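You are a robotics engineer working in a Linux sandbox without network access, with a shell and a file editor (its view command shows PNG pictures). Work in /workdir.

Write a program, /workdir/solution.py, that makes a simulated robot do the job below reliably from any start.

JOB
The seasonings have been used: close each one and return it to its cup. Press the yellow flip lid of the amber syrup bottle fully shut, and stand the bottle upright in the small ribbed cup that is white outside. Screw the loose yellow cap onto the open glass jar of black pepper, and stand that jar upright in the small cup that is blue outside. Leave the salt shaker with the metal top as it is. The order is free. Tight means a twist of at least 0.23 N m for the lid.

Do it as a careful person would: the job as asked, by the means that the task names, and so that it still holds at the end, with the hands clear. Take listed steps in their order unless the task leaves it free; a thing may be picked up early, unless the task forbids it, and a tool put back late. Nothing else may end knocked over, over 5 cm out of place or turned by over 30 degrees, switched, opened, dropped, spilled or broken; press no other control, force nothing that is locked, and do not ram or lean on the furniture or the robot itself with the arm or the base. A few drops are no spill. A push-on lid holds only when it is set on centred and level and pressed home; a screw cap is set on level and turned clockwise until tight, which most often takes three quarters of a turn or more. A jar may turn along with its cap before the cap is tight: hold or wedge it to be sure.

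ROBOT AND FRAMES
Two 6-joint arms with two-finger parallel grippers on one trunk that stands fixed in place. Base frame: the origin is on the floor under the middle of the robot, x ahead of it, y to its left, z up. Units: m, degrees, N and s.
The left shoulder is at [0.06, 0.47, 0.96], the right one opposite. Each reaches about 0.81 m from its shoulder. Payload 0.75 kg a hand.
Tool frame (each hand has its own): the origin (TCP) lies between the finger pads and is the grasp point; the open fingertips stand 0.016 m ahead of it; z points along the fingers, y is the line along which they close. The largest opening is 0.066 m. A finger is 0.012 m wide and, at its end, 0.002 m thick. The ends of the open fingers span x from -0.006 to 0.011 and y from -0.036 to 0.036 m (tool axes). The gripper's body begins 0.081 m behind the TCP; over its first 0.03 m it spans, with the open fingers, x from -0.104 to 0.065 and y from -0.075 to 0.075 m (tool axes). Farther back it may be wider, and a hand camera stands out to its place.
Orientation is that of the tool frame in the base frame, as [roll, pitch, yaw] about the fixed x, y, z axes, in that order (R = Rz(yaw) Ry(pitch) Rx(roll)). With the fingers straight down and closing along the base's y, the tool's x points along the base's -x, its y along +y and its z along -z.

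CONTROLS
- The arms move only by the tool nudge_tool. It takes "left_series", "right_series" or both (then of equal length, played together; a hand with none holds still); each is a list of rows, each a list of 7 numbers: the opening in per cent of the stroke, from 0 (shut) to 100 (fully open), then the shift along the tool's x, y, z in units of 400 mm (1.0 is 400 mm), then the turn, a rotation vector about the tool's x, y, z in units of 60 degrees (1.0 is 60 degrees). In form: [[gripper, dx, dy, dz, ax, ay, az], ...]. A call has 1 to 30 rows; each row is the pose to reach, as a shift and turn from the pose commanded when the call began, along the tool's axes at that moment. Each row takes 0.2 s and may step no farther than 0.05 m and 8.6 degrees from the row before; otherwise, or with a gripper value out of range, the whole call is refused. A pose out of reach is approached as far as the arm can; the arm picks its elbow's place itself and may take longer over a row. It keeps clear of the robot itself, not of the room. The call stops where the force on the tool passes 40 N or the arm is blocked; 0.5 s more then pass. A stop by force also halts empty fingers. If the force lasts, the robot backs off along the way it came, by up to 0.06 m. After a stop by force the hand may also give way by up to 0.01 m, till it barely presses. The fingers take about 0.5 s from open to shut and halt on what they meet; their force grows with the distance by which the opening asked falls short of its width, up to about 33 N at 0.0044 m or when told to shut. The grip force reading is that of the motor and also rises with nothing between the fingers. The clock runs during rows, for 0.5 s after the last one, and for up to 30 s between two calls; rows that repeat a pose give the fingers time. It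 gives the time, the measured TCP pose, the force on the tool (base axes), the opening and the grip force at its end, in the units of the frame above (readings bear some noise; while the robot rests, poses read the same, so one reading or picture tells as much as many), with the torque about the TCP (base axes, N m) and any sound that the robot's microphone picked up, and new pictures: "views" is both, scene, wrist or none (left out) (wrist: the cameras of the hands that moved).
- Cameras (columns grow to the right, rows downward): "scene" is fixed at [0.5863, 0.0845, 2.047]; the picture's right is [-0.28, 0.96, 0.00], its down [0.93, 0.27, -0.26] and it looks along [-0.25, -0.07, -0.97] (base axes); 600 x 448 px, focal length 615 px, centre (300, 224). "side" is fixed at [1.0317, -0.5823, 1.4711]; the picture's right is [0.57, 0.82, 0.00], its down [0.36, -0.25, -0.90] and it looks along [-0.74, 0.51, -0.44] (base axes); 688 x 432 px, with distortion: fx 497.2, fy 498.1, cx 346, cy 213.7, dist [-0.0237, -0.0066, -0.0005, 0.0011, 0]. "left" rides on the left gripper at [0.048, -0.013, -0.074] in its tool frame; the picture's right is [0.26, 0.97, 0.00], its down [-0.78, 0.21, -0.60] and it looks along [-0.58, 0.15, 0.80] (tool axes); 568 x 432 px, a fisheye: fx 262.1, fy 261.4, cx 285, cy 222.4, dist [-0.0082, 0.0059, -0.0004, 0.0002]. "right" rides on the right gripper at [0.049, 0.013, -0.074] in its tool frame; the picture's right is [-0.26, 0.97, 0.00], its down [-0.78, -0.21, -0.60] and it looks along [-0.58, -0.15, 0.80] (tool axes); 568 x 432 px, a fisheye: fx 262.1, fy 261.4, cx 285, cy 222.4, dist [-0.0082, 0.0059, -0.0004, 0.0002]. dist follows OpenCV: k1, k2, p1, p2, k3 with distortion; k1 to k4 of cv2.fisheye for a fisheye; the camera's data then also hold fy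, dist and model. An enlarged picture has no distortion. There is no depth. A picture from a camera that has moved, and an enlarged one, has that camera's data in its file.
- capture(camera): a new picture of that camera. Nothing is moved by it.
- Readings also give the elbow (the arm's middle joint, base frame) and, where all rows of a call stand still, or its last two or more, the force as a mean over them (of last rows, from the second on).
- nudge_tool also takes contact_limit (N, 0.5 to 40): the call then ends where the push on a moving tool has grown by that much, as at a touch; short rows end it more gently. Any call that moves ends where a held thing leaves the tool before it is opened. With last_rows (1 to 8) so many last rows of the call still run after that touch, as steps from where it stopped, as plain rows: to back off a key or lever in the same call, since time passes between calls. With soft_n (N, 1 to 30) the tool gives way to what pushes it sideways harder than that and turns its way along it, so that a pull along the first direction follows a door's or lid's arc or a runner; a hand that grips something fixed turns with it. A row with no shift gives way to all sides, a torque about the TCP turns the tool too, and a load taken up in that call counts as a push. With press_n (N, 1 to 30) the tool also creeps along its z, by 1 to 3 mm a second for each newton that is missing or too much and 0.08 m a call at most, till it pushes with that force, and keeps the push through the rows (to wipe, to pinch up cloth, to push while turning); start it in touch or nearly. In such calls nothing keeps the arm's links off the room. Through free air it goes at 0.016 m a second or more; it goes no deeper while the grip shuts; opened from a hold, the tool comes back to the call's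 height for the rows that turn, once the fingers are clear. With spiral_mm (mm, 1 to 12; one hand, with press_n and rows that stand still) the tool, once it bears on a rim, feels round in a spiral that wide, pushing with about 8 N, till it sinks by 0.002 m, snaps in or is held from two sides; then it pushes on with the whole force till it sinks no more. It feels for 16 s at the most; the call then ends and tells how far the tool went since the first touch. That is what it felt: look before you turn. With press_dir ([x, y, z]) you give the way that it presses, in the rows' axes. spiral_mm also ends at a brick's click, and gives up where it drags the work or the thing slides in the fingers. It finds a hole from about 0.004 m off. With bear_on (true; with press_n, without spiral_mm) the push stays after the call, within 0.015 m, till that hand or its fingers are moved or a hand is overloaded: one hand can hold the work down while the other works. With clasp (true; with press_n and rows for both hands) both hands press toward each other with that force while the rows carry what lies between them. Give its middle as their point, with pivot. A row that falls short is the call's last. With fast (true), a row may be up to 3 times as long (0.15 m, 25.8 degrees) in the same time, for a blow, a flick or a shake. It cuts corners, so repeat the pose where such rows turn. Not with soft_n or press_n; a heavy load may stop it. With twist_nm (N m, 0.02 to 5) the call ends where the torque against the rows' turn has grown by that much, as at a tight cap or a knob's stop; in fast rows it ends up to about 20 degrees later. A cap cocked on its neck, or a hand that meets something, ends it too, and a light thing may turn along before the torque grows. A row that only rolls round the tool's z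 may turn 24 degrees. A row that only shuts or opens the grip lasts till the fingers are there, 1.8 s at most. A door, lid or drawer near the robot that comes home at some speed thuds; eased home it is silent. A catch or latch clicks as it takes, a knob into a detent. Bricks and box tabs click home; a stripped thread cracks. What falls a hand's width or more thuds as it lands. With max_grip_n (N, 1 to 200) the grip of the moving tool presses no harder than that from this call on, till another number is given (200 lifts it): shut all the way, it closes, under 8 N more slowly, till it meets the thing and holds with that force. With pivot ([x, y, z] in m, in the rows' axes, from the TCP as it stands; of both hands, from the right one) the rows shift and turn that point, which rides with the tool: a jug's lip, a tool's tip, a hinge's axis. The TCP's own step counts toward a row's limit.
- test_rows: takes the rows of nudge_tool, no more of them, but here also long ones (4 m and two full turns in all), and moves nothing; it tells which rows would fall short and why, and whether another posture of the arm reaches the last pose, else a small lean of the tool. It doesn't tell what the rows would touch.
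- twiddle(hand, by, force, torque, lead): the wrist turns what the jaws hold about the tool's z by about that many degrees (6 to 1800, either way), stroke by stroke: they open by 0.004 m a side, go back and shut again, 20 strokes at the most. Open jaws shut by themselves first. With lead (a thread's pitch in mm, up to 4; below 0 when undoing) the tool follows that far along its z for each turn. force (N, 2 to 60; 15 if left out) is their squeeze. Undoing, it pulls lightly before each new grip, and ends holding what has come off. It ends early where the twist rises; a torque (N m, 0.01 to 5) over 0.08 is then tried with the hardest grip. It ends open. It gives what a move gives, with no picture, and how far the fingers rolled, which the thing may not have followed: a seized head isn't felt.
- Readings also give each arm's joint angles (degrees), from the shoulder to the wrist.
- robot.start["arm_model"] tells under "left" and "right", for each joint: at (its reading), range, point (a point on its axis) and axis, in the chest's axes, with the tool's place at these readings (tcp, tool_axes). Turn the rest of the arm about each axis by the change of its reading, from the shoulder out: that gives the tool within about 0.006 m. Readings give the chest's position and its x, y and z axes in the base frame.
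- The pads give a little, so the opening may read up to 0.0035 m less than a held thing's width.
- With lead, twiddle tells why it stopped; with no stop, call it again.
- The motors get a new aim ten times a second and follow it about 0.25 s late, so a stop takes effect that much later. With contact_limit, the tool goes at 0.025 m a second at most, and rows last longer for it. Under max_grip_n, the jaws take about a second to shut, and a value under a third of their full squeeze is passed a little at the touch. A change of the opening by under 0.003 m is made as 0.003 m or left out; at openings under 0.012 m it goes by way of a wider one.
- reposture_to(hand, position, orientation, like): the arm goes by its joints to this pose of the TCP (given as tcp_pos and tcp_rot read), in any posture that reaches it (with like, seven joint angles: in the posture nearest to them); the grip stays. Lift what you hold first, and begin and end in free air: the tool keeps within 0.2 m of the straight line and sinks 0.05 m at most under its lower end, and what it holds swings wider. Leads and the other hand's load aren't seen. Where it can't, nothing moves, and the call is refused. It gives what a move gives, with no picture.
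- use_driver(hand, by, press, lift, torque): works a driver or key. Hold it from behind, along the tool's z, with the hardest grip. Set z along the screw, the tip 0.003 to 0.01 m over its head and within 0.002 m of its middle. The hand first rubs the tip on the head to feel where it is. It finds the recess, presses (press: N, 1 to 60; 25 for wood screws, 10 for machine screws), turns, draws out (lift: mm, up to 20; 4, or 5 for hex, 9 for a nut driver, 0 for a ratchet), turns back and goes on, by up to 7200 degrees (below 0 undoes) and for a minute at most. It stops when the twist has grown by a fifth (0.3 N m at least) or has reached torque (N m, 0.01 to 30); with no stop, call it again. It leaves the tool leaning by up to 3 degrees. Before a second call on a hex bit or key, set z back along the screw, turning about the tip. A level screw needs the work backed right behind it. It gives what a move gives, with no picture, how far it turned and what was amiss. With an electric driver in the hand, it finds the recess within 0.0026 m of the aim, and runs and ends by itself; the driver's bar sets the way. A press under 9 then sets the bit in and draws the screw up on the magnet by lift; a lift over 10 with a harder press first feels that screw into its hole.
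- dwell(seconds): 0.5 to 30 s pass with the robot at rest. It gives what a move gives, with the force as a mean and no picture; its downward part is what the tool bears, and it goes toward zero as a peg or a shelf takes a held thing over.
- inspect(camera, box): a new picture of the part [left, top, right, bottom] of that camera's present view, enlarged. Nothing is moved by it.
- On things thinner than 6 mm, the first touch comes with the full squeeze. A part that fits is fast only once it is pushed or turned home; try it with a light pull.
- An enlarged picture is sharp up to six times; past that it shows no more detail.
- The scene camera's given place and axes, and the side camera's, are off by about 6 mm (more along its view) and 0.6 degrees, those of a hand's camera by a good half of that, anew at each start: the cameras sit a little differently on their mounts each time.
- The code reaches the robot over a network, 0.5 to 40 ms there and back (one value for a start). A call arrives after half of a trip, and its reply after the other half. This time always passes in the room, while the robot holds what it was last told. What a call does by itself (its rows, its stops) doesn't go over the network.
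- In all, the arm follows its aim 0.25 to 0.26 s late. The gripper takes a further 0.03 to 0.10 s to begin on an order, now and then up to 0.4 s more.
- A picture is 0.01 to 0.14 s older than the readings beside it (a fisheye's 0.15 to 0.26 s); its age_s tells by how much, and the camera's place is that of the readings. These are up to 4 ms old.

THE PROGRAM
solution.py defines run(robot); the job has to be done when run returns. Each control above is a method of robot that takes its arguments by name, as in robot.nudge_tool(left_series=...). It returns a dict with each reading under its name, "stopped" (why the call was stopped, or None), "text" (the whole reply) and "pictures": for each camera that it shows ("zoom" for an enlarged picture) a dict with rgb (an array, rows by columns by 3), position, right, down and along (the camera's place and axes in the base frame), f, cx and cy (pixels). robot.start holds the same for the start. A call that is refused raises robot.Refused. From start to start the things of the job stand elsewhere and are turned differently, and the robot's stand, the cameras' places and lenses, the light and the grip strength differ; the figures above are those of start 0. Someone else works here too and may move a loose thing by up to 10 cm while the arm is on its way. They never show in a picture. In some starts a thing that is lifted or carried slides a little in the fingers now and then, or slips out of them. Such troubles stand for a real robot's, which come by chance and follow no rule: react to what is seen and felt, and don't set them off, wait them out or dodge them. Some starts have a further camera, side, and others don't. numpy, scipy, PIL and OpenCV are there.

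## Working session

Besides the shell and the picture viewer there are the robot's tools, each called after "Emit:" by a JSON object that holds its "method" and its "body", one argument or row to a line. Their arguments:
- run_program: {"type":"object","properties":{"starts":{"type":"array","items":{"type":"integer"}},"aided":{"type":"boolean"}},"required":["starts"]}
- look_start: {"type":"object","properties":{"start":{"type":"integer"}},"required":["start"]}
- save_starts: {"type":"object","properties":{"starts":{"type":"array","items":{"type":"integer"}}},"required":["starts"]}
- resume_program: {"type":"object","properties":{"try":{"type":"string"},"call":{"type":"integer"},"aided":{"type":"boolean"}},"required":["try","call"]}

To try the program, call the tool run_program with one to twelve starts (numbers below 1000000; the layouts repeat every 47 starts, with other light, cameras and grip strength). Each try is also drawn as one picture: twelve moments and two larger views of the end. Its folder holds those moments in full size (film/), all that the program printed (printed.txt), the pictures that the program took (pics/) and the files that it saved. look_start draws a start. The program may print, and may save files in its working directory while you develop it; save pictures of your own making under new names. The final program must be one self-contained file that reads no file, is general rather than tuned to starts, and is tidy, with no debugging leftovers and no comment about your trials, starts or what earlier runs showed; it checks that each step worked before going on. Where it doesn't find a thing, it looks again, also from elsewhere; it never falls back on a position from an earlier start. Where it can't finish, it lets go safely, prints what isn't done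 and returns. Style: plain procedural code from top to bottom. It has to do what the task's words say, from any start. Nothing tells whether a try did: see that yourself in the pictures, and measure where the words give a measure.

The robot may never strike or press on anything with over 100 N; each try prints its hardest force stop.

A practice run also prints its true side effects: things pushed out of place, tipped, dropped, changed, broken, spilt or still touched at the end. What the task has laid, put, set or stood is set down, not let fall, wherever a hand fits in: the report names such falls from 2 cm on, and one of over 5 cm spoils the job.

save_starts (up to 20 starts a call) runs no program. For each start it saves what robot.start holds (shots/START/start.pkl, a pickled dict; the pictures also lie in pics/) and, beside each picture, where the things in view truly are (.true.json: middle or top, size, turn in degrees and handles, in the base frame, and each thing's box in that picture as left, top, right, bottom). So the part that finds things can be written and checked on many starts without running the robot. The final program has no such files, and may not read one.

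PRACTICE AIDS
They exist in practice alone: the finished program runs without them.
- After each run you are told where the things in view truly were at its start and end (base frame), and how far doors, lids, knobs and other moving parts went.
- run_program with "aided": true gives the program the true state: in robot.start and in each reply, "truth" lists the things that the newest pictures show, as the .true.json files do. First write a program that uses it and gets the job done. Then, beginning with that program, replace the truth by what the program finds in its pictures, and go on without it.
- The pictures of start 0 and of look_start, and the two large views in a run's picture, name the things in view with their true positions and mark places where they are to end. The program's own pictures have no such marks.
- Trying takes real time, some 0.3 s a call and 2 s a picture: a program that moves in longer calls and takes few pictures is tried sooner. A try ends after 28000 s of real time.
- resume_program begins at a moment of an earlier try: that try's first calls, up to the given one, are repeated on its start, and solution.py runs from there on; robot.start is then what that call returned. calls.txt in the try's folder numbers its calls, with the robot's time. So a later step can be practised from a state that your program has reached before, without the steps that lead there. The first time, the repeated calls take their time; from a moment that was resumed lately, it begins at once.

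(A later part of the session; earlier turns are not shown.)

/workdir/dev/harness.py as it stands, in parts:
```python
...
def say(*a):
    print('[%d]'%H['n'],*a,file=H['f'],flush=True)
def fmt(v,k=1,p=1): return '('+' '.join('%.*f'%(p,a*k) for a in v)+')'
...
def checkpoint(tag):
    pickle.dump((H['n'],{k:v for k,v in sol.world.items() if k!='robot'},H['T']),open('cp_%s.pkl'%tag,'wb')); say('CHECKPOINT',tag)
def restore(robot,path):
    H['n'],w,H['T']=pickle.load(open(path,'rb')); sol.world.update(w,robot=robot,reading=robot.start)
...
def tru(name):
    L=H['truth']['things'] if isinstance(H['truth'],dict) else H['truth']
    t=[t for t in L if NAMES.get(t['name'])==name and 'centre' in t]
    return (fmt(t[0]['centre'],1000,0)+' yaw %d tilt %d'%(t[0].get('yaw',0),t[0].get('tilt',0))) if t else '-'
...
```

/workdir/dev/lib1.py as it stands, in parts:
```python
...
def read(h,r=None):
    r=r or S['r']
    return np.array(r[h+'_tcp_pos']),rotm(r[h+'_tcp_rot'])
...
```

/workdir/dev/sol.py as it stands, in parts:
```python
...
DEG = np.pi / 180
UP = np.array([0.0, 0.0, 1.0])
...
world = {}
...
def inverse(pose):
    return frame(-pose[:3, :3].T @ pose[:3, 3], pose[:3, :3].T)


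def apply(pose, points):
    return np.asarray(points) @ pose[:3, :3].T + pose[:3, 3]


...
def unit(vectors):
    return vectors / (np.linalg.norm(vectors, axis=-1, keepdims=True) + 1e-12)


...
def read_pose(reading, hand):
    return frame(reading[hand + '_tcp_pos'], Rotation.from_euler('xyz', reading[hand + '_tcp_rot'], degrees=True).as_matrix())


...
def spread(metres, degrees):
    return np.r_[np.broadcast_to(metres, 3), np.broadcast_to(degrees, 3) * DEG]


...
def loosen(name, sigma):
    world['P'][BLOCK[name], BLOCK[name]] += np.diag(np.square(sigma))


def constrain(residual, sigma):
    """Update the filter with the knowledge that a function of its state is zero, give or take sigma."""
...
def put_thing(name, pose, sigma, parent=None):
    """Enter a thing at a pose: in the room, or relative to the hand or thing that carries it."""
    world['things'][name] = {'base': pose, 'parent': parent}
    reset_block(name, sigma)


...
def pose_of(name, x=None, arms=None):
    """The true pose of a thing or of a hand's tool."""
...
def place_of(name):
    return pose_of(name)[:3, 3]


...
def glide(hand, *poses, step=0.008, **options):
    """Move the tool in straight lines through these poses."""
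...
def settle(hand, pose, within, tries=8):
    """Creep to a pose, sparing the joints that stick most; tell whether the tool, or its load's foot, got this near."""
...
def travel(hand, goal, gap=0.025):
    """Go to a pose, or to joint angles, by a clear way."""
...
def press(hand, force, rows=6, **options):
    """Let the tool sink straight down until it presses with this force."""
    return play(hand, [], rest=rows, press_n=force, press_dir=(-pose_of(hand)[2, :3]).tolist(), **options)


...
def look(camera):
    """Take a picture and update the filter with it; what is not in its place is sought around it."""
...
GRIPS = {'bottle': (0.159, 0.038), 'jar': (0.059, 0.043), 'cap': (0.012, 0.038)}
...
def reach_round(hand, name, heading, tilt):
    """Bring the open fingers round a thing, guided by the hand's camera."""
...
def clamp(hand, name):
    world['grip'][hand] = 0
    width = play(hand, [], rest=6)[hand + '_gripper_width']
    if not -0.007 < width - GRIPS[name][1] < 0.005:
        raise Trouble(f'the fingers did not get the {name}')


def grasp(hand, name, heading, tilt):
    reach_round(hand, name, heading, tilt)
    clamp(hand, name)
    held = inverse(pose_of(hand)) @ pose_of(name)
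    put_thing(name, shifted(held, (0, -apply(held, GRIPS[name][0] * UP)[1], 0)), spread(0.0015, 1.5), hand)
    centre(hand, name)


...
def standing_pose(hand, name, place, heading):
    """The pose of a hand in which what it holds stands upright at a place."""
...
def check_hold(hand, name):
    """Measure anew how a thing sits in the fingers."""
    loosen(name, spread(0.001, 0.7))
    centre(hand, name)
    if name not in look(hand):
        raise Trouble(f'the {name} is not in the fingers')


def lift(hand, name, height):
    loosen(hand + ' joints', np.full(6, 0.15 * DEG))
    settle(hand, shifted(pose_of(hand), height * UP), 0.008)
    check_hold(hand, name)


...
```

```bash
cd /workdir; cat src/c_motion.py src/d_task.py
```

```text
# ---------------------------------------------------------------- keeping clear

# Each thing as upright cylinders (radius, top), and as balls (height, radius) when it is carried.
BULK = {'bottle': ((0.037, 0.115), (0.028, 0.14), (0.02, 0.178)), 'blue cup': ((0.045, 0.046),), 'white cup': ((0.045, 0.046),),
        'cap': ((0.02, 0.018),), 'jar': ((0.022, 0.1),), 'shaker': ((0.022, 0.09),)}


def cylinders(hand, spare):
    """The things that this hand does not carry, as rows of x, y, radius and top."""
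    rows = [(0.0, 0.0, 0.04, 2.0)]
    for name in world['things']:
        if name not in spare and lineage(name)[-1] != hand:
            place = place_of(name)
            if name == 'lid':
                middle = apply(pose_of(name), PARTS[name][0])
                rows.append((*middle.mean(0)[:2], 0.02, middle[:, 2].max() + 0.003))
            else:
                rows += [(*place[:2], radius, place[2] + top) for radius, top in BULK[name]]
    return np.array(rows)


def discs_of(name, pose):
    """A thing at this pose as level discs: rows of x, y, z and radius."""
    heights = [0] + [top for _, top in BULK[name]]
    return np.array([(*apply(pose, (0, 0, height)), radius) for (radius, _), height in zip(BULK[name], heights)])


def load_of(hand):
    """What a hand carries, as discs in its tool frame."""
    names = [name for name in world['things'] if name in BULK and lineage(name)[-1] == hand]
    return np.vstack([np.zeros((0, 4))] + [discs_of(name, inverse(pose_of(hand)) @ pose_of(name)) for name in names])


def surroundings(hand, spare=(), alone=False):
    """All that a moving hand has to keep clear of; alone, the other arm is taken to be out of the way."""
    other = OTHER[hand]
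    centres, radii = arm_balls(other, true_joints(other), world['reading'][other + '_gripper_width'])
    return {'cylinders': cylinders(hand, spare), 'other': (centres + (0, 0, 9 * alone), radii), 'load': load_of(hand),
            'opening': world['reading'][hand + '_gripper_width']}


def clearance(hand, joints, around, low=False):
    """The least gap of an arm and its load to their surroundings; low, fingers and load may near the counter."""
    centres, radii = arm_balls(hand, joints, around['opening'])
    x, y, radius, top = around['cylinders'].T
    beside = np.hypot(centres[:, :1] - x, centres[:, 1:2] - y) - radius
    floor = COUNTER + np.interp(centres[:, 0] + radii, (0.15, 0.22, 0.7, 0.74), (-0.08, 0, 0, 0.08))
    gaps = [np.min(np.hypot(np.maximum(beside, 0), np.maximum(centres[:, 2:] - top, 0)) - radii[:, None]),
            np.min((centres[:, 2] - radii - floor)[6 * low:])]
    if len(around['load']):
        discs, reach = apply(forward(hand, joints), around['load'][:, :3]), around['load'][:, 3]
        beside = np.hypot(discs[:, :1] - x, discs[:, 1:2] - y) - radius - reach[:, None]
        gaps += [np.maximum(beside, discs[:, 2:] - top).min(), discs[:, 2].min() - COUNTER + low]
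        centres, radii = np.r_[centres, discs], np.r_[radii, reach]
    others, sizes = around['other']
    return min(*gaps, np.min(np.linalg.norm(centres[:, None] - others, axis=2) - radii[:, None] - sizes))


def strain(hand, poses, around):
    """How ill these poses suit an arm: cramped, stretched or with a straight wrist; infinite if it cannot take them."""
    path = [np.zeros(6)]
    for pose in poses:
        path.append(joints_for(hand, pose, path[-1], 3 * DEG))
        if path[-1] is None:
            return np.inf
    path = np.array(path[1:])
    gap = min(clearance(hand, joints, around, low=True) for joints in path)
    if gap < 0.004 or np.ptp(path[:, 3]) > 70 * DEG or abs(path[:, 3]).max() > 140 * DEG:
        return np.inf
    return (3 * ramp(gap, 0.03, 0.004) ** 2 + 3 * ramp(path[:, 2].min(), 65 * DEG, 19 * DEG) ** 2
            + 3 * ramp(abs(path[:, 4]).min(), 25 * DEG, 0) ** 2 + abs(path[:, 3]).max() / 3)


# ---------------------------------------------------------------- moving

# A joint at rest trails its aim by LAG, give or take BAND in the way that it last went.
PAD = np.array([0.003, 0, 0.007])
LAG = np.array([0, -0.9, 0.05, 0, -0.1, 0]) * DEG
BAND = np.array([0.1, 0.85, 0.38, 0.12, 0.13, 0.08]) * DEG
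HOME = np.array([0, -20, 90, 0, 95, 0]) * DEG


class Trouble(Exception):
    """A step did not go as it should."""


def hand_pose(position, heading, tilt, roll=0):
    """A tool pose with the fingers tilted from straight down toward the heading."""
    return frame(position, turn(2, heading) @ turn(1, -tilt) @ np.diag([-1.0, 1, -1]) @ turn(2, roll))


def bearing(hand, position):
    offset = position[:2] - shoulder(hand)[:2]
    return np.arctan2(offset[1], offset[0])


def foot(hand):
    return frame(shoulder(hand)) @ twist(world['x'][BLOCK[hand + ' foot']]) @ frame(-shoulder(hand))


def true_joints(hand):
    pose, joints, _ = arm_state(hand)
    exact = backward(hand, pose, joints)
    exact = exact if exact is not None and abs(exact - joints).max() < 1.5 * DEG else joints
    return exact + world['x'][BLOCK[hand + ' joints']]


def joints_for(hand, pose, near=np.zeros(6), margin=0):
    """The true joint angles for a true tool pose; None if the arm cannot get there."""
    joints = backward(hand, inverse(foot(hand)) @ pose, near)
    if joints is None:
        return None
    read = joints - world['x'][BLOCK[hand + ' joints']]
    return joints if np.all((LIMITS[0] + margin < read) & (read < LIMITS[1] - margin)) else None


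def between(start, end, step):
    """Poses along the straight way from one pose to another."""
    spin = Rotation.from_matrix(start[:3, :3].T @ end[:3, :3]).as_rotvec()
    shift = end[:3, 3] - start[:3, 3]
    count = int(max(np.linalg.norm(shift), 0.12 * np.linalg.norm(spin)) / step + 1)
    return [shifted(start @ twist((0, 0, 0, *spin * k / count)), shift * k / count) for k in range(1, count + 1)]


def call(control, **arguments):
    reply = getattr(world['robot'], control)(**arguments)
    world['reading'] = reply
    return reply


def play(hand, path, rest=1, **options):
    """Take the arm through these true joint angles, taking up the slack of each joint that turns round."""
    offsets = world['x'][BLOCK[hand + ' joints']]
    while True:
        start = last = true_joints(hand) - offsets
        origin = previous = forward(hand, start + LAG + world['slack'][hand])
        rows, slack = [], world['slack'][hand] * (0.5 if path else 1)
        while path and len(rows) < 24:
            joints, path = path[0] - offsets, path[1:]
            moving = abs(joints - last) > 0.08 * DEG
            last = np.where(moving, joints, last)
            slack = np.where(moving, np.sign(joints - (start if not rows else before)) * BAND, slack)
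            before = last
            aim = forward(hand, last + LAG + slack)
            steps = int(max(abs(untwist(inverse(previous) @ aim)).reshape(2, 3).sum(1) / (0.055, 9 * DEG)) * 1.15) + 1
            rows += [untwist(inverse(origin) @ previous @ twist(untwist(inverse(previous) @ aim) * k / steps)) for k in range(1, steps + 1)]
            previous = aim
        rows = rows or [np.zeros(6)]
        rows += rows[-1:] * min(rest * (not path), 30 - len(rows))
        series = [[float(world['grip'][hand]), *(row[:3] / 0.4).tolist(), *(row[3:] / (60 * DEG)).tolist()] for row in rows]
        reply = call('nudge_tool', **{hand + '_series': series}, **options)
        went = true_joints(hand) - offsets - start
        world['slack'][hand] = np.clip(slack + last - start - went, -BAND, BAND)
        if reply['stopped'] and not options:
            raise Trouble(f"the {hand} arm was stopped: {reply['stopped']}")
        if reply['stopped'] or not path:
            return reply


def glide(hand, *poses, step=0.008, **options):
    """Move the tool in straight lines through these poses."""
    path, start = [true_joints(hand)], pose_of(hand)
    for end in poses:
        for pose in between(start, end, step):
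            path.append(joints_for(hand, pose, path[-1], -2 * DEG))
            if path[-1] is None:
                raise Trouble(f'the {hand} arm does not reach')
        start = end
    return play(hand, path[1:], **options)


def settle(hand, pose, within, tries=8):
    """Creep to a pose, sparing the joints that stick most; tell whether the tool, or its load's foot, got this near."""
    point = np.r_[load_of(hand)[:, :3], [PAD]][0]

    def miss(joints):
        tool = foot(hand) @ forward(hand, joints)
        shift, spin = apply(tool, point) - apply(pose, point), untwist(tool @ inverse(pose))[3:]
        return np.r_[shift * (1, 1, 0.5), spin * (0.045, 0.045, 0.02)]

    for _ in range(tries):
        joints = true_joints(hand)
        error = miss(joints)
        if np.linalg.norm(error) < within:
            break
        slopes = np.array([miss(joints + 1e-6 * axis) - error for axis in np.eye(6)]).T / 1e-6
        for free in ((1, 0, 0, 1, 1, 1), (1, 0, 1, 1, 1, 1)):
            step = -np.linalg.lstsq(np.r_[slopes * free, 0.004 * np.eye(6)], np.r_[error, np.zeros(6)], rcond=None)[0]
            if np.linalg.norm(error + slopes @ step) < 0.6 * within and abs(step).max() < 3 * DEG:
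                play(hand, [joints + step], rest=2)
                break
        else:
            glide(hand, pose, rest=2)
    return np.linalg.norm(miss(true_joints(hand))) < within


def joint_steps(start, end, step):
    count = int(np.max(abs(end - start) * (0.6, 0.6, 0.5, 0.25, 0.25, 0.22)) / step + 1)
    return list(np.linspace(start, end, count + 1)[1:])


def route(hand, goal, gap):
    """Joint angles along a clear way to the goal, on which a load stays upright."""
    around, start = surroundings(hand), true_joints(hand)
    gap = min(gap, 0.8 * clearance(hand, start, around), 0.8 * clearance(hand, goal, around))
    upright = forward(hand, start)[2, :3]
    chance = np.random.default_rng(0)
    for attempt in range(600):
        stops = [start]
        wide = min(0.03 + 0.001 * attempt, 0.25)
        for share in () if attempt == 0 else (0.5,) if attempt % 2 else (0.15, 0.85):
            pose = forward(hand, start + (goal - start) * share)
            shift = wide * chance.uniform((-1, -1, 0), (0.5, 1, 0.5 if len(around['load']) else 1))
            stops.append(joints_for(hand, foot(hand) @ shifted(pose, shift), start + (goal - start) * share, 3 * DEG))
        if any(stop is None for stop in stops):
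            continue
        stops.append(goal)
        path = [joints for a, b in zip(stops, stops[1:]) for joints in joint_steps(a, b, 0.022)]
        if all(clearance(hand, joints, around) >= gap
               and (not len(around['load']) or forward(hand, joints)[2, :3] @ upright > np.cos(12 * DEG)) for joints in path[::-1]):
            return path
    raise Trouble(f'no clear way for the {hand} arm')


def travel(hand, goal, gap=0.025):
    """Go to a pose, or to joint angles, by a clear way."""
    if goal.ndim == 2:
        goal = joints_for(hand, goal)
    if goal is None:
        raise Trouble(f'the {hand} arm does not reach')
    play(hand, route(hand, goal, gap))


def press(hand, force, rows=6, **options):
    """Let the tool sink straight down until it presses with this force."""
    return play(hand, [], rest=rows, press_n=force, press_dir=(-pose_of(hand)[2, :3]).tolist(), **options)


def set_grip(hand, width, **options):
    """Open or shut the fingers to this width; give the width that they come to."""
    world['grip'][hand] = np.clip(100 * width / STROKE, 0, 100)
    return play(hand, [], **options)[hand + '_gripper_width']


def shoot(camera):
    return make_view(camera, world['robot'].capture(camera=camera)['pictures'][camera])


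def look(camera):
    """Take a picture and update the filter with it; what is not in its place is sought around it."""
    if camera in SIDE:
        loosen(camera + ' joints', np.full(6, 0.06 * DEG))
    view = observe(shoot(camera))
    for name in view['missed']:
        if name in BULK and not world['things'][name]['parent'] and detect([view], name, place_of(name)):
            view['found'][name] = 1
    return view['found']


# ---------------------------------------------------------------- finding the things

# Places above the counter to look from, for the left hand: the tool's position, its heading and its tilt.
LOOKOUTS = [((0.37, 0.36, 1.19), -10, 20), ((0.36, 0.20, 1.19), -50, 30), ((0.34, 0.10, 1.19), -15, 22)]


def identify(views):
    """Find the things that are still unknown in these pictures: first those with a telling colour."""
    for view in views:
        observe(view)
    for name in ('bottle', 'cap', 'blue cup', 'white cup', 'jar', 'shaker'):
        if name not in world['things'] and detect([view for view in views if view['camera'] in SIDE], name):
            for view in views:
                observe(view)


def survey():
    for hand in SIDE:
        travel(hand, HOME)
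    scene = observe(shoot('scene'))
    for name in ('bottle', 'cap', 'blue cup'):
        detect([scene], name)
    views = [scene]
    for hand, side in SIDE.items():
        for position, heading, tilt in LOOKOUTS:
            travel(hand, hand_pose(np.multiply(position, (1, side, 1)), side * heading * DEG, tilt * DEG), 0.04)
            views.append(shoot(hand))
        travel(hand, HOME)
    identify(views)


def confirm(camera, name, planned):
    """Make sure in a new picture that a thing is still about where the plan has it."""
    if name not in look(camera):
        raise Trouble(f'the {name} is not where it was')
    if np.linalg.norm(place_of(name) - planned[:3, 3]) > 0.015:
        raise Trouble(f'the {name} has moved')


def cheapest(options, complaint):
    cost, *choice = min(options, key=lambda option: option[0], default=(np.inf,))
    if cost == np.inf:
        raise Trouble(complaint)
    return choice
```

```bash
cd /workdir; cat src/e_lid.py src/f_carry.py; cat dev/harness.py dev/exp.py dev/build.sh solution.py
```

```text
# ---------------------------------------------------------------- the flip lid

def lid_opening():
    return -untwist(inverse(pose_of('bottle')) @ pose_of('lid'))[3]


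def lid_stroke(rotation):
    """Poses in which the shut fingers push the lid down, and how far the fingertip has to stand off it."""
    edges = finger(1, 0, FINGER)
    edges = np.vstack([np.linspace(edges[i], edges[j], 24) for i, j in ((1, 9), (3, 11), (0, 4), (2, 6))])
    edges = np.r_[edges, edges * (1, -1, 1)] @ rotation.T
    tip = rotation @ (0.006, 0, 0.0168)
    poses, worst = [], 0
    for opening in np.linspace(lid_opening() + 12 * DEG, 0, 13):
        lid = pose_of('bottle') @ lid_pose(opening)
        position = apply(lid, (0, -0.027, 0.0095)) - tip
        x, y, z = apply(inverse(lid), edges + position).T
        off = np.max(0.0095 - z[np.hypot(x, y + 0.0195) < 0.021])
        poses.append(frame(position + off * lid[:3, 2], rotation))
        worst = max(worst, off)
    return poses, worst


def plan_lid():
    """The hand and its rotation that suit best for shutting the lid."""
    options = []
    for hand in SIDE:
        around = dict(surroundings(hand, ('bottle', 'lid'), alone=True), opening=0)
        for tilt in range(10, 81, 10):
            for swing in range(-60, 61, 20):
                rotation = hand_pose(UP, bearing(hand, place_of('bottle')) + swing * DEG, tilt * DEG)[:3, :3]
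                poses, off = lid_stroke(rotation)
                cost = strain(hand, [shifted(poses[0], 0.035 * UP), *poses[::4], shifted(poses[-1], -0.02 * UP)], around)
                options.append((cost + off / 0.01 + tilt / 60 + abs(swing) / 60, hand, rotation))
    return cheapest(options, 'neither hand reaches the lid')


def shut_lid():
    hand, rotation = plan_lid()
    planned = pose_of('bottle')
    travel(hand, shifted(lid_stroke(rotation)[0][0], 0.035 * UP), 0.015)
    confirm(hand, 'bottle', planned)
    set_grip(hand, 0)
    settle(hand, shifted(lid_stroke(rotation)[0][0], 0.02 * UP), 0.003)
    confirm(hand, 'bottle', planned)
    poses = lid_stroke(rotation)[0]
    settle(hand, poses[0], 0.003)
    heard = glide(hand, *poses[1:], step=0.004)['text']
    for force in (8, 14, 20):
        heard += press(hand, force, 8)['text']
        if 'click' in heard:
            break
    settle(hand, shifted(poses[-1], 0.025 * UP), 0.008)
    set_grip(hand, STROKE)
    put_thing('lid', lid_pose(0), spread(0.0002, (5, 0.1, 0.1)), 'bottle')
    found = look(hand)


# ---------------------------------------------------------------- picking and placing

# The height at which each thing is gripped, and its width there; the middle of the pads in the tool's frame.
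GRIPS = {'bottle': (0.159, 0.038), 'jar': (0.059, 0.043), 'cap': (0.012, 0.038)}
BACK = frame((0, 0, -0.055))


def grip_pose(name, place, heading, tilt):
    """The pose of a hand that grips a thing which stands at this place."""
    return hand_pose(place + GRIPS[name][0] * UP, heading, tilt) @ frame(-PAD * (name != 'cap', 1, 1))


def stance(hand, name, place, tilt, lift, around):
    """The cost and heading of the best way to grip a thing at a place, to lift it and to back off from it."""
    options = []
    for swing in np.arange(-75, 76, 15) * DEG:
        heading = bearing(hand, place) + swing
        pose = grip_pose(name, place, heading, tilt)
        options.append((strain(hand, [pose @ BACK, pose, shifted(pose, lift * UP)], around) + abs(swing), heading))
    return min(options)


def riders(name):
    return [other for other in world['things'] if name in lineage(other)]


def plan_carry(name, goal, lift):
    """The hand, its tilt and its two headings that suit best for carrying a thing to a place."""
    options = []
    for hand in SIDE:
        around = dict(surroundings(hand, riders(name), alone=True), opening=STROKE)
        for tilt in np.arange(0, 91, 10) * DEG:
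            first, taking = stance(hand, name, place_of(name), tilt, 0.03, around)
            second, leaving = stance(hand, name, goal, tilt, lift, around)
            options.append((first + second + abs(tilt - 30 * DEG), hand, tilt, taking, leaving))
    return cheapest(options, f'neither hand can carry the {name}')


def reach_round(hand, name, heading, tilt):
    """Bring the open fingers round a thing, guided by the hand's camera."""
    planned = pose_of(name)
    set_grip(hand, STROKE)
    travel(hand, grip_pose(name, place_of(name), heading, tilt) @ BACK)
    for back, within in ((0.025, 0.004), (0, 0.002)):
        confirm(hand, name, planned)
        settle(hand, grip_pose(name, place_of(name), heading, tilt) @ frame((0, 0, -back)), within)
    confirm(hand, name, planned)


def clamp(hand, name):
    world['grip'][hand] = 0
    width = play(hand, [], rest=6)[hand + '_gripper_width']
    if not -0.007 < width - GRIPS[name][1] < 0.005:
        raise Trouble(f'the fingers did not get the {name}')


def grasp(hand, name, heading, tilt):
    reach_round(hand, name, heading, tilt)
    clamp(hand, name)
    held = inverse(pose_of(hand)) @ pose_of(name)
    put_thing(name, shifted(held, (0, -apply(held, GRIPS[name][0] * UP)[1], 0)), spread(0.0015, 1.5), hand)
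    centre(hand, name)


def centre(hand, name):
    """Tell the filter that a held thing lies midway between the fingers and square to them."""
    def off_centre(x):
        held = inverse(pose_of(hand, x)) @ pose_of(name, x)
        return np.array([apply(held, GRIPS[name][0] * UP)[1], held[1, 2]])
    constrain(off_centre, (0.0003, 1 * DEG))


def standing_pose(hand, name, place, heading):
    """The pose of a hand in which what it holds stands upright at a place."""
    held = inverse(pose_of(hand)) @ pose_of(name)
    up = held[:3, 2]
    left = unit((0, 1, 0) - up * up[1])
    rotation = turn(2, heading) @ np.array([np.cross(left, up), left, up])
    return frame(place - rotation @ held[:3, 3], rotation)


def check_hold(hand, name):
    """Measure anew how a thing sits in the fingers."""
    loosen(name, spread(0.001, 0.7))
    centre(hand, name)
    if name not in look(hand):
        raise Trouble(f'the {name} is not in the fingers')


def lift(hand, name, height):
    loosen(hand + ' joints', np.full(6, 0.15 * DEG))
    settle(hand, shifted(pose_of(hand), height * UP), 0.008)
    check_hold(hand, name)


def release(hand, name, floor):
    """Open the fingers and back off from a thing that stands at this height."""
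    pose = pose_of(name)
    set_grip(hand, STROKE)
    stand(name, frame((*pose[:2, 3], floor), turn(2, np.arctan2(pose[1, 0], pose[0, 0]))), 0.004)
    settle(hand, pose_of(hand) @ BACK, 0.012)


def set_down(hand, name, place, heading):
    """Lower a held thing straight onto a place until it stands there, and let go."""
    glide(hand, standing_pose(hand, name, place + 0.005 * UP, heading), step=0.004)
    press(hand, 3)
    if place_of(name)[2] - place[2] > 0.008:
        raise Trouble(f'the {name} does not go down')
    release(hand, name, place[2])
"""Development wrapper: logs calls, draws overlays, keeps checkpoints."""
import sys,pickle,time,traceback,os,copy
sys.path.insert(0,'/workdir/dev')
import numpy as np,cv2
import sol
from sol import *
from off import draw,true_poses,NAMES
np.set_printoptions(precision=1,suppress=True,linewidth=220)
H={'n':0,'T':{},'log':[],'f':None,'pic':0}
def say(*a):
    print('[%d]'%H['n'],*a,file=H['f'],flush=True)
def fmt(v,k=1,p=1): return '('+' '.join('%.*f'%(p,a*k) for a in v)+')'
class Spy:
    def __init__(s,r): s._r=r; s.start=r.start; s.Refused=r.Refused
    def __getattr__(s,k):
        f=getattr(s._r,k)
        def g(**a):
            r=f(**a); H['n']+=1
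            if 'truth' in r: H['truth']=r['truth']; true_poses(r['truth'],H['T'])
            H['log'].append((k,a,{x:y for x,y in r.items() if x not in('truth',)}))
            if 'left_tcp_pos' in r:
                sol.world['reading']=r
                h=a.get('hand') or ('left' if 'left_series' in a else 'right')
                o={x:(np.round(y,2).tolist() if not isinstance(y,(str,bool)) else y) for x,y in a.items() if 'series' not in x and x!='hand'}
                P=sol.pose_of(h); head=r['text'].split('\n'); extra=[l for l in head if not l.startswith(('left','right','chest','time','taken'))]
                say(k[:5],h[0],len(a.get(h+'_series',[])),o or '',fmt(P[:3,3],1000),'F',fmt(r[h+'_ft_force'],1,0),'Mz',r[h+'_moment'][2],'w%.1f'%(1000*r[h+'_gripper_width']),r['stopped'] or '',' | '.join(extra)[:400])
            return r
        return g
def errors(names=None):
    out=''
    for n in names or sol.world['things']:
        if n in H['T'] and not sol.world['things'][n]['parent']:
            e=(sol.place_of(n)-H['T'][n][:3,3])*1000; out+=' %s%s'%(n[:2],fmt(e[:2]))
    return out
_observe=sol.observe; _detect=sol.detect; _make=sol.make_view
def make_view(c,p):
    v=_make(c,p); v['n']=H['n']; return v
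def observe(v):
    t=time.time(); _observe(v)
    say('LOOK',v['n'],v['camera'],' '.join(v['notes']),'| err',errors(),'%.1fs'%(time.time()-t))
    cv2.imwrite(H.get('dir','.')+'/o_%03d_%s.jpg'%(v['n'],v['camera']),draw(v,v['found']))
    return v
def detect(views,name,*a):
    views[-1]['notes']=[]; t=time.time(); r=_detect(views,name,*a)
    say('DETECT',name,r,' '.join(views[-1]['notes']),errors([name]) if r else '','%.1fs'%(time.time()-t)); return r
sol.observe=observe; sol.detect=detect; sol.make_view=make_view
def checkpoint(tag):
    pickle.dump((H['n'],{k:v for k,v in sol.world.items() if k!='robot'},H['T']),open('cp_%s.pkl'%tag,'wb')); say('CHECKPOINT',tag)
def restore(robot,path):
    H['n'],w,H['T']=pickle.load(open(path,'rb')); sol.world.update(w,robot=robot,reading=robot.start)
def go(robot,f):
    H['f']=open('log.txt','w'); spy=Spy(robot); H['log'].append(('start',{},robot.start))
    if 'truth' in robot.start: true_poses(robot.start['truth'],H['T'])
    try: f(spy)
    except Exception: traceback.print_exc(limit=-3,file=sys.stdout); say(traceback.format_exc())
    pickle.dump((H['log'],H['T']),open('log.pkl','wb'))
def offline(run,tag):
    """Load a checkpoint with the reading that went with it."""
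    import types
    L,T=pickle.load(open(f'/workdir/runs/{run}/log.pkl','rb'))
    H['f']=sys.stdout; H['n'],w,H['T']=pickle.load(open(f'/workdir/runs/{run}/cp_{tag}.pkl','rb'))
    sol.world.update(w); return L

def tru(name):
    L=H['truth']['things'] if isinstance(H['truth'],dict) else H['truth']
    t=[t for t in L if NAMES.get(t['name'])==name and 'centre' in t]
    return (fmt(t[0]['centre'],1000,0)+' yaw %d tilt %d'%(t[0].get('yaw',0),t[0].get('tilt',0))) if t else '-'
def rep(*names):
    for n in names:
        P=sol.pose_of(n); say('  EST',n,fmt(apply(P,(0,0,{'bottle':0.083,'jar':0.05,'cap':0.009}.get(n,0.023))),1000),'up',fmt(P[:2,2],1/DEG),'TRUE',tru(n))
import harness,sol
from harness import *
from sol import *
def rel():
    r=inverse(pose_of('jar'))@pose_of('cap'); say('  cap-jar',fmt(r[:3,3],1000),'tilt',fmt(r[:2,2],1/DEG),'TRUE cap',tru('cap'),'jar',tru('jar'))
def f(robot):
    restore(robot,'/workdir/runs/016_start0/cp_clamped.pkl')
    robot.inspect(camera='right',box=[245,260,385,370]); robot.inspect(camera='left',box=[200,105,400,260])
    r=press('left',5,spiral_mm=3); print(r['text'][-300:]); look('right'); rel(); checkpoint('spiral')
    robot.inspect(camera='right',box=[245,260,385,370])
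#!/bin/bash
cd /workdir; cat src/[a-z]_*.py > dev/sol.py
import sys
sys.path.insert(0,'/workdir/dev')
def run(robot):
    import harness, exp
    harness.go(robot,exp.f)
```

```bash
cd /workdir; cat runs/017_start0/log.txt; ls runs/017_start0 runs/017_start0/pics; cat runs/016_start0/log.txt | cut -c1-260; cat dev/mo.py; cat dev/off.py
```

```text
[136] nudge l 7 {'press_n': 5, 'press_dir': [0.06, -0.0, 1.0], 'spiral_mm': 3} (407.2 131.6 1021.9) F (-4 3 -2) Mz 0.0 w37.2 stopped in row 7 (left hand): it sank and bears again, or is held from two sides; the commanded pose is now the measured one the left tool went since the first touch: [0.0001, -0.0016, -0.0116] | stopped in row 7 (left hand): it sank and bears again, or is held from two sides; the commanded pose is now the measured one
[137] LOOK 137 right right 0.86/0.5 blue cup 0.83/0.6 cap 0.69/0.4 jar 0.47/0.5 | err  bo(6.6 -0.1) bl(5.0 4.0) wh(7.6 1.4) ja(5.0 2.6) sh(6.8 1.6) 0.2s
[137]   cap-jar (1.1 -1.6 91.4) tilt (-2.0 1.4) TRUE cap (402 128 1014) yaw -95 tilt 8 jar (402 130 965) yaw 177 tilt 1
[137] CHECKPOINT spiral
runs/017_start0:
calls.txt
cp_spiral.pkl
film
film.png
log.pkl
log.txt
o_137_right.jpg
pics
printed.txt
solution.py

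runs/017_start0/pics:
165_right.json
165_right.png
166_zoom.json
166_zoom.png
167_zoom.json
167_zoom.png
170_right.json
170_right.png
171_zoom.json
171_zoom.png
[93] nudge l 24  (361.3 461.4 1181.6) F (13 -1 10) Mz 0.01 w66.0  
[94] nudge l 2  (348.0 472.7 1183.5) F (12 -1 9) Mz -0.04 w66.0  
[95] nudge r 2  (334.6 -476.7 1178.8) F (2 0 0) Mz 0.04 w66.0  
[96] nudge r 24  (480.2 -141.2 1107.6) F (2 0 6) Mz 0.03 w66.0  
[97] nudge r 15  (377.4 80.0 984.5) F (2 3 6) Mz -0.04 w66.0  
[98] LOOK 98 right right 0.93/1.0 blue cup 0.76/0.7 jar 0.62/1.0 | err  bo(6.3 -0.3) ca(6.5 4.8) bl(5.6 5.3) wh(8.2 1.5) ja(6.4 1.9) sh(7.3 1.6) 0.1s
[99] nudge r 6  (391.7 108.3 979.2) F (-8 -16 2) Mz 0.02 w66.0  
[100] LOOK 100 right right 0.94/1.0 blue cup 0.75/0.7 jar 0.56/1.0 | err  bo(6.4 -0.3) ca(6.5 4.7) bl(5.6 5.2) wh(8.2 1.5) ja(6.4 1.9) sh(7.3 1.5) 0.1s
[101] nudge r 5  (401.7 130.5 973.8) F (-11 -15 1) Mz -0.07 w66.0  
[102] nudge r 3  (404.6 128.2 971.9) F (7 15 -5) Mz -0.01 w66.0  
[103] nudge r 3  (406.6 126.3 971.2) F (12 17 -7) Mz 0.05 w66.0  
[104] nudge r 3  (404.0 127.6 976.5) F (7 12 -8) Mz -0.07 w66.0  
[105] LOOK 105 right right 0.94/1.0 blue cup 0.72/0.6 jar 0.51/1.0 | err  bo(6.5 -0.3) ca(6.5 4.6) bl(5.6 5.1) wh(8.2 1.5) ja(6.3 1.8) sh(7.3 1.6) 0.1s
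[105] CHECKPOINT round
[105] 0.38511491795116504 -42.3941882057753
[106] nudge l 2  (345.9 473.1 1182.9) F (5 -0 3) Mz -0.01 w66.0  
[107] nudge l 24  (508.3 252.8 1000.8) F (-18 9 -6) Mz 0.01 w66.0  
[108] nudge l 2  (510.7 238.6 987.9) F (-19 11 -5) Mz 0.02 w66.0  
[109] LOOK 109 left left 0.96/1.0 blue cup 0.78/0.4 cap 0.96/1.0 | err  bo(6.3 -0.3) ca(6.0 4.3) bl(5.1 4.6) wh(7.9 1.4) ja(6.3 1.9) sh(7.1 1.5) 0.2s
[110] nudge l 6  (509.6 236.4 960.8) F (14 -6 4) Mz -0.05 w66.0  
[111] nudge l 3  (505.4 238.3 959.3) F (-4 3 -2) Mz -0.07 w66.0  
[112] LOOK 112 left left 0.96/1.0 blue cup 0.67/0.3 cap 0.97/1.0 | err  bo(6.3 -0.3) ca(5.9 4.3) bl(5.1 4.6) wh(7.9 1.4) ja(6.3 1.9) sh(7.1 1.5) 0.1s
[113] nudge l 6  (505.3 238.1 932.1) F (7 -3 14) Mz -0.07 w66.0  
[114] LOOK 114 left left 0.93/1.0 cap 0.97/1.0 | err  bo(6.3 -0.3) ca(5.9 4.3) bl(5.0 4.6) wh(7.9 1.4) ja(6.3 1.9) sh(7.1 1.5) 0.1s
[115] nudge l 7  (505.2 237.4 932.1) F (3 -4 11) Mz 0.03 w37.2  
[116] nudge l 8  (505.1 237.2 959.6) F (-2 1 -9) Mz -0.02 w37.2  
[117] LOOK 117 left left 0.93/0.6 blue cup 0.68/0.3 cap 0.99/0.7 | err  bo(6.3 -0.3) bl(5.1 4.5) wh(7.9 1.4) ja(6.3 1.9) sh(7.0 1.5) 0.2s
[117]   EST cap (505.2 238.1 952.6) up (1.0 -0.4) TRUE (499 233 952) yaw -90 tilt 1
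[117] (-0.0 0.1 16.1)
[117] CHECKPOINT cap
[118] nudge l 15  (406.9 132.6 1066.2) F (-16 18 -12) Mz -0.05 w37.2  
[119] LOOK 119 left left 0.94/0.6 blue cup 0.85/0.7 cap 0.99/0.7 jar 0.61/0.7 | err  bo(6.3 -0.3) bl(5.0 4.5) wh(7.8 1.4) ja(6.3 1.9) sh(7.0 1.5) 0.2s
[120] LOOK 120 right right 0.94/1.0 blue cup 0.76/0.6 cap 0.88/0.8 jar 0.46/0.9 | err  bo(6.5 -0.2) bl(5.1 4.3) wh(7.7 1.4) ja(6.1 1.7) sh(6.9 1.6) 0.1s
[120]   cap-jar (-1.7 -0.5 137.0) tilt (1.1 -1.0) TRUE cap (400 130 1058) yaw -92 tilt 1 jar (401 131 965) yaw 177 tilt 0
[121] nudge l 6  (406.1 132.1 1040.4) F (17 -19 8) Mz 0.03 w37.2  
[121] True
[122] LOOK 122 left left 0.94/0.6 lid 0.00/0.9 blue cup 0.88/0.5 cap 0.98/0.7 jar 0.61/0.6 | err  bo(6.5 -0.1) bl(5.1 4.3) wh(7.7 1.4) ja(6.1 1.7) sh(6.9 1.6) 0.8s
[123] LOOK 123 right right 0.94/1.0 blue cup 0.77/0.6 cap 0.81/0.5 jar 0.52/0.9 | err  bo(6.5 -0.1) bl(5.1 4.2) wh(7.7 1.4) ja(6.0 1.7) sh(6.8 1.6) 0.2s
[123]   cap-jar (-1.0 -0.5 109.8) tilt (0.4 -0.7) TRUE cap (400 130 1031) yaw -92 tilt 2 jar (401 131 965) yaw 177 tilt 0
[124] nudge l 3  (406.5 133.1 1034.1) F (18 -19 7) Mz 0.05 w37.2  
[125] nudge l 3  (406.9 133.2 1034.5) F (2 -4 -4) Mz 0.02 w37.2  
[125] True
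[126] LOOK 126 left left 0.92/0.6 lid 0.00/0.9 blue cup 0.85/0.5 cap 0.99/0.7 jar 0.59/0.5 | err  bo(6.5 -0.1) bl(5.1 4.2) wh(7.7 1.4) ja(6.0 1.7) sh(6.9 1.6) 0.7s
[127] LOOK 127 right right 0.94/1.0 blue cup 0.78/0.6 cap 0.85/0.4 jar 0.57/0.9 | err  bo(6.6 -0.1) bl(5.1 4.1) wh(7.6 1.4) ja(6.0 1.6) sh(6.8 1.6) 0.1s
[127]   cap-jar (-0.1 0.4 103.9) tilt (0.4 -0.1) TRUE cap (401 131 1026) yaw -92 tilt 3 jar (401 131 965) yaw 177 tilt 0
[127] CHECKPOINT over
[128] nudge l 5  (407.7 132.7 1033.8) F (16 -16 11) Mz 0.0 w37.2  
[129] LOOK 129 right right 0.94/1.0 blue cup 0.79/0.6 cap 0.84/0.4 jar 0.56/0.9 | err  bo(6.6 -0.1) bl(5.1 4.1) wh(7.6 1.4) ja(6.0 1.6) sh(6.8 1.6) 0.1s
[129]   cap-jar (0.9 -0.2 103.2) tilt (-0.3 0.4) TRUE cap (402 130 1025) yaw -92 tilt 4 jar (401 131 965) yaw 177 tilt 0
[130] nudge l 7 {'press_n': 3, 'press_dir': [0.05, 0.0, 1.0]} (407.4 133.0 1033.8) F (16 -15 11) Mz -0.05 w37.2  
[131] LOOK 131 right right 0.94/1.0 blue cup 0.78/0.6 cap 0.85/0.4 jar 0.58/0.9 | err  bo(6.6 -0.1) bl(5.1 4.1) wh(7.6 1.4) ja(5.9 1.6) sh(6.8 1.6) 0.1s
[131]   cap-jar (0.6 0.1 103.3) tilt (-0.5 0.5) TRUE cap (402 130 1025) yaw -92 tilt 4 jar (401 131 965) yaw 177 tilt 0
[131] CHECKPOINT on
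[132] nudge r 7  (403.0 128.7 985.4) F (5 8 0) Mz 0.0 w40.5  
[133] LOOK 133 right right 0.88/0.5 blue cup 0.80/0.6 cap 0.81/0.4 jar 0.60/0.8 | err  bo(6.6 -0.1) bl(5.1 4.0) wh(7.6 1.4) ja(5.9 1.6) sh(6.8 1.6) 0.2s
[133]   cap-jar (0.4 0.2 103.2) tilt (-0.4 0.4) TRUE cap (402 131 1025) yaw -92 tilt 4 jar (401 131 965) yaw 177 tilt 0
[133] CHECKPOINT clamped
[134] twidd l 0 {'by': 720, 'force': 20, 'torque': 0.3, 'lead': 3} (401.7 138.5 1093.9) F (-12 11 -12) Mz 0.06 w65.4 the force on the tool changed by as much as was asked; the commanded pose is now the measured one stopped: the force on the tool changed by as 
[135] LOOK 135 right right 0.85/0.6 blue cup 0.74/0.6 cap 0.13/1.0 jar 0.51/0.8 | err  bo(6.6 -0.1) bl(5.1 4.0) wh(7.6 1.4) ja(6.9 1.6) sh(6.8 1.6) 0.6s
[135]   cap-jar (-4.1 4.4 163.6) tilt (-6.0 4.7) TRUE cap (393 319 924) yaw 178 tilt 180 jar (400 131 967) yaw 178 tilt 1
import sys,cv2,numpy as np
# usage: mo.py out cols width files...
out,cols,w=sys.argv[1],int(sys.argv[2]),int(sys.argv[3])
ims=[]
for f in sys.argv[4:]:
    im=cv2.imread(f); h=int(w*0.76)
    s=min(w/im.shape[1],h/im.shape[0]); im=cv2.resize(im,None,fx=s,fy=s,interpolation=cv2.INTER_AREA if s<1 else cv2.INTER_CUBIC)
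    c=np.zeros((h,w,3),np.uint8); c[:im.shape[0],:im.shape[1]]=im[:h,:w]
    cv2.putText(c,'/'.join(f.split('/')[-3:]).replace('/pics','').replace('.png','')[-30:],(3,14),0,0.45,(0,255,0),1)
    ims.append(c)
while len(ims)%cols: ims.append(np.zeros_like(ims[0]))
cv2.imwrite(out,np.vstack([np.hstack(ims[i:i+cols]) for i in range(0,len(ims),cols)]))
import sys,pickle,json,glob,time,types
sys.path.insert(0,'/workdir/dev')
import numpy as np,cv2
import sol
from sol import *
np.set_printoptions(precision=2,suppress=True,linewidth=200)
NAMES={'cane syrup bottle':'bottle','spice jar':'jar','lid':'cap','drippings dish':'white cup','ramekin':'blue cup','salt shaker':'shaker'}
def true_poses(lst,T=None):
    T={} if T is None else T
    lst=lst['things'] if isinstance(lst,dict) else lst
    for t in lst:
        if t['name'] in NAMES and 'top' not in t and 'centre' in t:
            T[NAMES[t['name']]]=frame((*t['centre'][:2],COUNTER),turn(2,t.get('yaw',0)*DEG))
    return T
def shot_truth(s):
    T={}
    for k in (s,s+47,s-47):
        for f in glob.glob(f'/workdir/shots/{k}/pics/*.true.json'): true_poses(json.load(open(f)),T)
    if 'cap' not in T and 'shaker' in T: T['cap']=shifted(T['shaker'],(0,0.59,0))
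    return T
def start(r):
    begin(types.SimpleNamespace(start=r))
def draw(view,names=None,x=None):
    x=world['x'] if x is None else x
    im=cv2.resize(view['rgb'][:,:,::-1],None,fx=2,fy=2,interpolation=cv2.INTER_CUBIC)
    for n in list(world['things'])+[view['camera']]*(view['camera'] in SIDE):
        pts=marks_of(view,x,n)[0]; d=hiding(view,x,n); uv=pixels(view,pts); ok=(sample(d,uv)>np.linalg.norm(pts,axis=1))&(pts[:,2]>0)
        for a in uv[ok]: cv2.circle(im,tuple(np.int32((a*2+0.5)*16)),18,(0,200,0) if names is None or n in names else (0,0,255),-1,cv2.LINE_AA,4)
    return im
```

```bash
cd /workdir; cat > dev/q1.py <<'EOF'
import sys; sys.path.insert(0,'/workdir/dev')
from harness import *
for run in sys.argv[1:]:
    L,T=pickle.load(open(f'/workdir/runs/{run}/log.pkl','rb'))
    for i,(k,a,r) in enumerate(L):
        if 'left_tcp_pos' in r and ('left_series' in a or a.get('hand')=='left' or k=='start'):
            P=read_pose(r,'left'); print(i,k,fmt(P[:3,3],1000),'z-axis',fmt(P[:2,2],1/DEG),'x',fmt(P[:2,0],1,2),fmt(r['left_joint angles']))
EOF
python dev/q1.py 016_start0 017_start0; python dev/mo.py /tmp/m.png 3 600 runs/017_start0/pics/*zoom.png
```

```text
0 start (379.1 148.7 1018.5) z-axis (18.3 -19.0) x (-0.65 0.61) (45.0 1.6 0.0 100.5 0.6 50.6 1.1)
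1 nudge_tool (353.4 454.9 1178.9) z-axis (16.2 -2.7) x (-0.96 0.05) (1.4 -19.4 0.0 88.3 2.3 94.5 -1.5)
2 nudge_tool (340.2 466.0 1180.6) z-axis (15.5 -1.6) x (-0.96 -0.01) (-0.4 -21.1 0.0 89.2 1.7 96.1 0.2)
14 nudge_tool (338.1 466.6 1180.2) z-axis (15.4 -1.5) x (-0.96 -0.01) (-0.5 -21.4 0.0 89.6 1.6 96.3 0.2)
15 nudge_tool (502.1 248.3 1000.5) z-axis (0.1 -1.1) x (-0.77 0.64) (26.3 27.8 0.0 61.7 0.9 90.0 -13.6)
16 nudge_tool (504.6 234.1 987.7) z-axis (-0.2 -1.3) x (-0.74 0.67) (27.5 30.1 0.0 60.3 1.2 89.2 -14.6)
18 nudge_tool (503.0 232.0 960.1) z-axis (0.1 -1.4) x (-0.74 0.67) (27.8 30.1 0.0 65.6 1.2 83.6 -14.6)
19 nudge_tool (498.8 233.8 958.6) z-axis (-1.1 -0.8) x (-0.74 0.67) (27.8 30.1 0.0 65.8 1.2 84.7 -14.5)
21 nudge_tool (499.0 233.6 931.3) z-axis (-1.1 -0.8) x (-0.74 0.67) (27.8 31.1 0.0 69.6 1.2 80.0 -14.6)
23 nudge_tool (498.9 233.2 931.3) z-axis (-1.0 -1.0) x (-0.74 0.67) (27.8 30.9 0.0 69.8 1.4 79.7 -14.5)
24 nudge_tool (498.3 233.2 958.8) z-axis (-2.0 -0.5) x (-0.74 0.67) (27.8 30.9 0.0 64.6 1.4 86.1 -14.4)
26 nudge_tool (397.7 130.0 1064.8) z-axis (-0.8 -0.9) x (-0.72 0.70) (44.7 26.0 0.0 52.2 1.2 101.7 0.8)
29 nudge_tool (398.4 129.7 1038.0) z-axis (0.2 -1.6) x (-0.72 0.70) (44.8 24.1 0.0 60.5 1.0 94.2 0.7)
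32 nudge_tool (398.9 130.6 1031.9) z-axis (0.6 -2.1) x (-0.72 0.70) (44.6 23.4 0.0 62.8 1.0 92.0 0.5)
33 nudge_tool (399.3 130.7 1032.3) z-axis (0.4 -2.5) x (-0.72 0.69) (44.4 23.3 0.0 62.8 1.5 91.9 0.4)
36 nudge_tool (400.1 130.2 1031.8) z-axis (1.3 -3.2) x (-0.72 0.69) (44.4 22.7 0.0 64.0 1.3 90.3 0.4)
38 nudge_tool (399.8 130.5 1031.9) z-axis (1.6 -3.4) x (-0.72 0.69) (44.4 22.2 0.0 64.7 1.3 89.6 0.4)
42 twiddle (393.5 136.7 1092.1) z-axis (2.2 -4.5) x (0.86 -0.50) (44.2 21.1 0.0 54.9 1.7 99.2 -165.9)
0 start (399.6 130.7 1032.0) z-axis (1.6 -3.4) x (-0.72 0.69) (44.5 22.2 0.0 64.8 1.3 89.5 0.4)
3 nudge_tool (399.9 129.0 1020.1) z-axis (3.1 -4.5) x (-0.72 0.69) (44.7 20.9 0.0 69.0 1.0 84.7 0.8)
```

View /tmp/m.png

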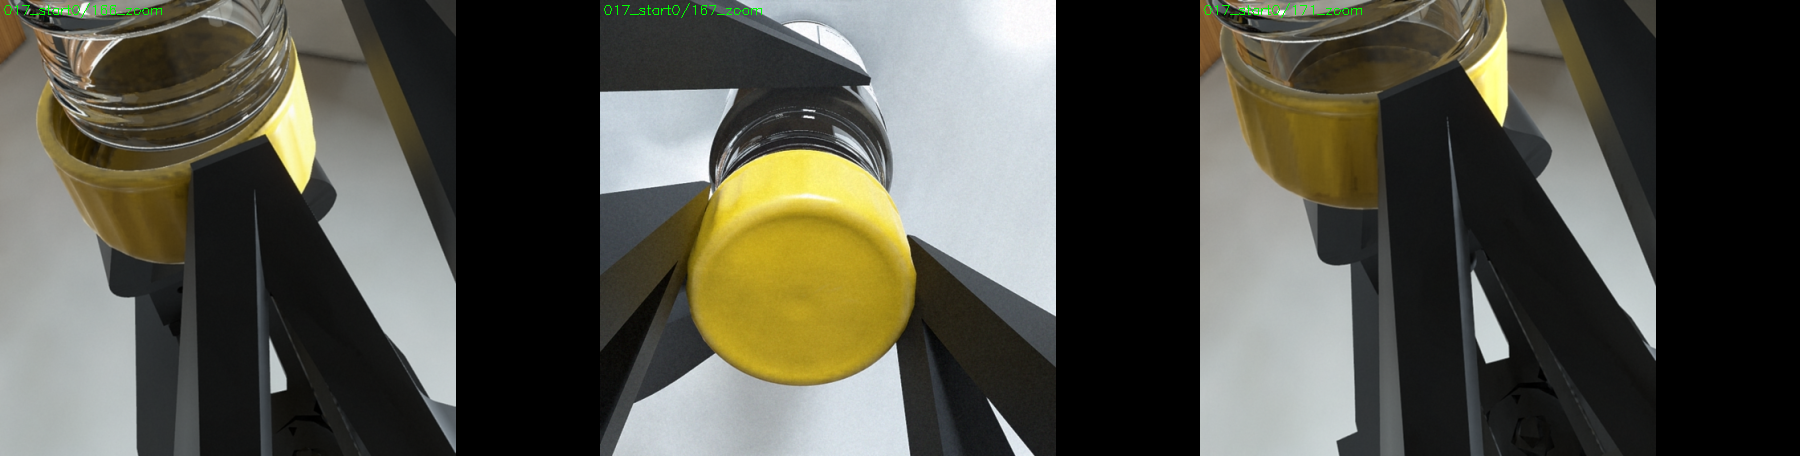

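```bash
cd /workdir; cat runs/016_start0/solution.py | head -5; python - <<'EOF'
import re
p='/workdir/src/f_carry.py'; s=open(p).read()
old=s[s.index("def grasp(hand"):s.index("def standing_pose")]
new='''def grasp(hand, name, heading, tilt):
    reach_round(hand, name, heading, tilt)
    clamp(hand, name)
    standing = pose_of(name)
    put_thing(name, inverse(pose_of(hand)) @ standing, spread(0.002, 4), hand)
    ahead = unit(np.cross(pose_of(hand)[:3, 1], UP))
    constrain(lambda x: np.array([pose_of(name, x)[:3, 2] @ ahead, pose_of(name, x)[2, 3] - standing[2, 3]]), (0.2 * DEG, 0.0003))
    centre(hand, name)


def centre(hand, name):
    """Tell the filter that a held thing lies midway between the fingers and square to them."""
    def off_centre(x):
        held = inverse(pose_of(hand, x)) @ pose_of(name, x)
        return np.array([apply(held, GRIPS[name][0] * UP)[1], held[1, 2]])
    constrain(off_centre, (0.0003, 0.5 * DEG))


'''
s=s.replace(old,new)
s=s.replace("loosen(name, spread(0.001, 0.7))","loosen(name, spread(0.001, 0.1 if name == 'cap' else 0.7))")
open(p,'w').write(s)
EOF
bash dev/build.sh
cat > dev/exp.py <<'EOF'
import harness,sol
from harness import *
from sol import *
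def rel():
    r=inverse(pose_of('jar'))@pose_of('cap'); say('  cap-jar',fmt(r[:3,3],1000),'tilt',fmt(r[:2,2],1/DEG),'readz',fmt(read_pose(world['reading'],'left')[:2,2],1/DEG),'handz',fmt(pose_of('left')[:2,2],1/DEG),'TRUE cap',tru('cap'),'jar',tru('jar'))
def f(robot):
    restore(robot,'/workdir/runs/016_start0/cp_round.pkl')
    heading=-42.39*DEG
    grasp('left','cap',heading,0); rel(); robot.inspect(camera='left',box=[200,105,400,260])
    lift('left','cap',0.03); rel()
    over=lambda h: standing_pose('left','cap',place_of('jar')+h*UP,heading)
    travel('left',over(0.14),0.01); check_hold('left','cap'); look('right'); rel()
    robot.inspect(camera='right',box=[245,260,405,400])
    settle('left',over(0.11),0.002); look('left'); look('right'); rel()
    settle('left',over(0.104),0.001); look('right'); rel(); checkpoint('over')
    robot.inspect(camera='right',box=[245,260,385,370])
    glide('left',over(0.098),step=0.002); look('right'); rel()
    press('left',3); look('right'); rel(); checkpoint('on')
    robot.inspect(camera='right',box=[245,260,385,370])
EOF
```

```text
import sys
sys.path.insert(0,'/workdir/dev')
def run(robot):
    import harness, exp
    harness.go(robot,exp.f)
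```

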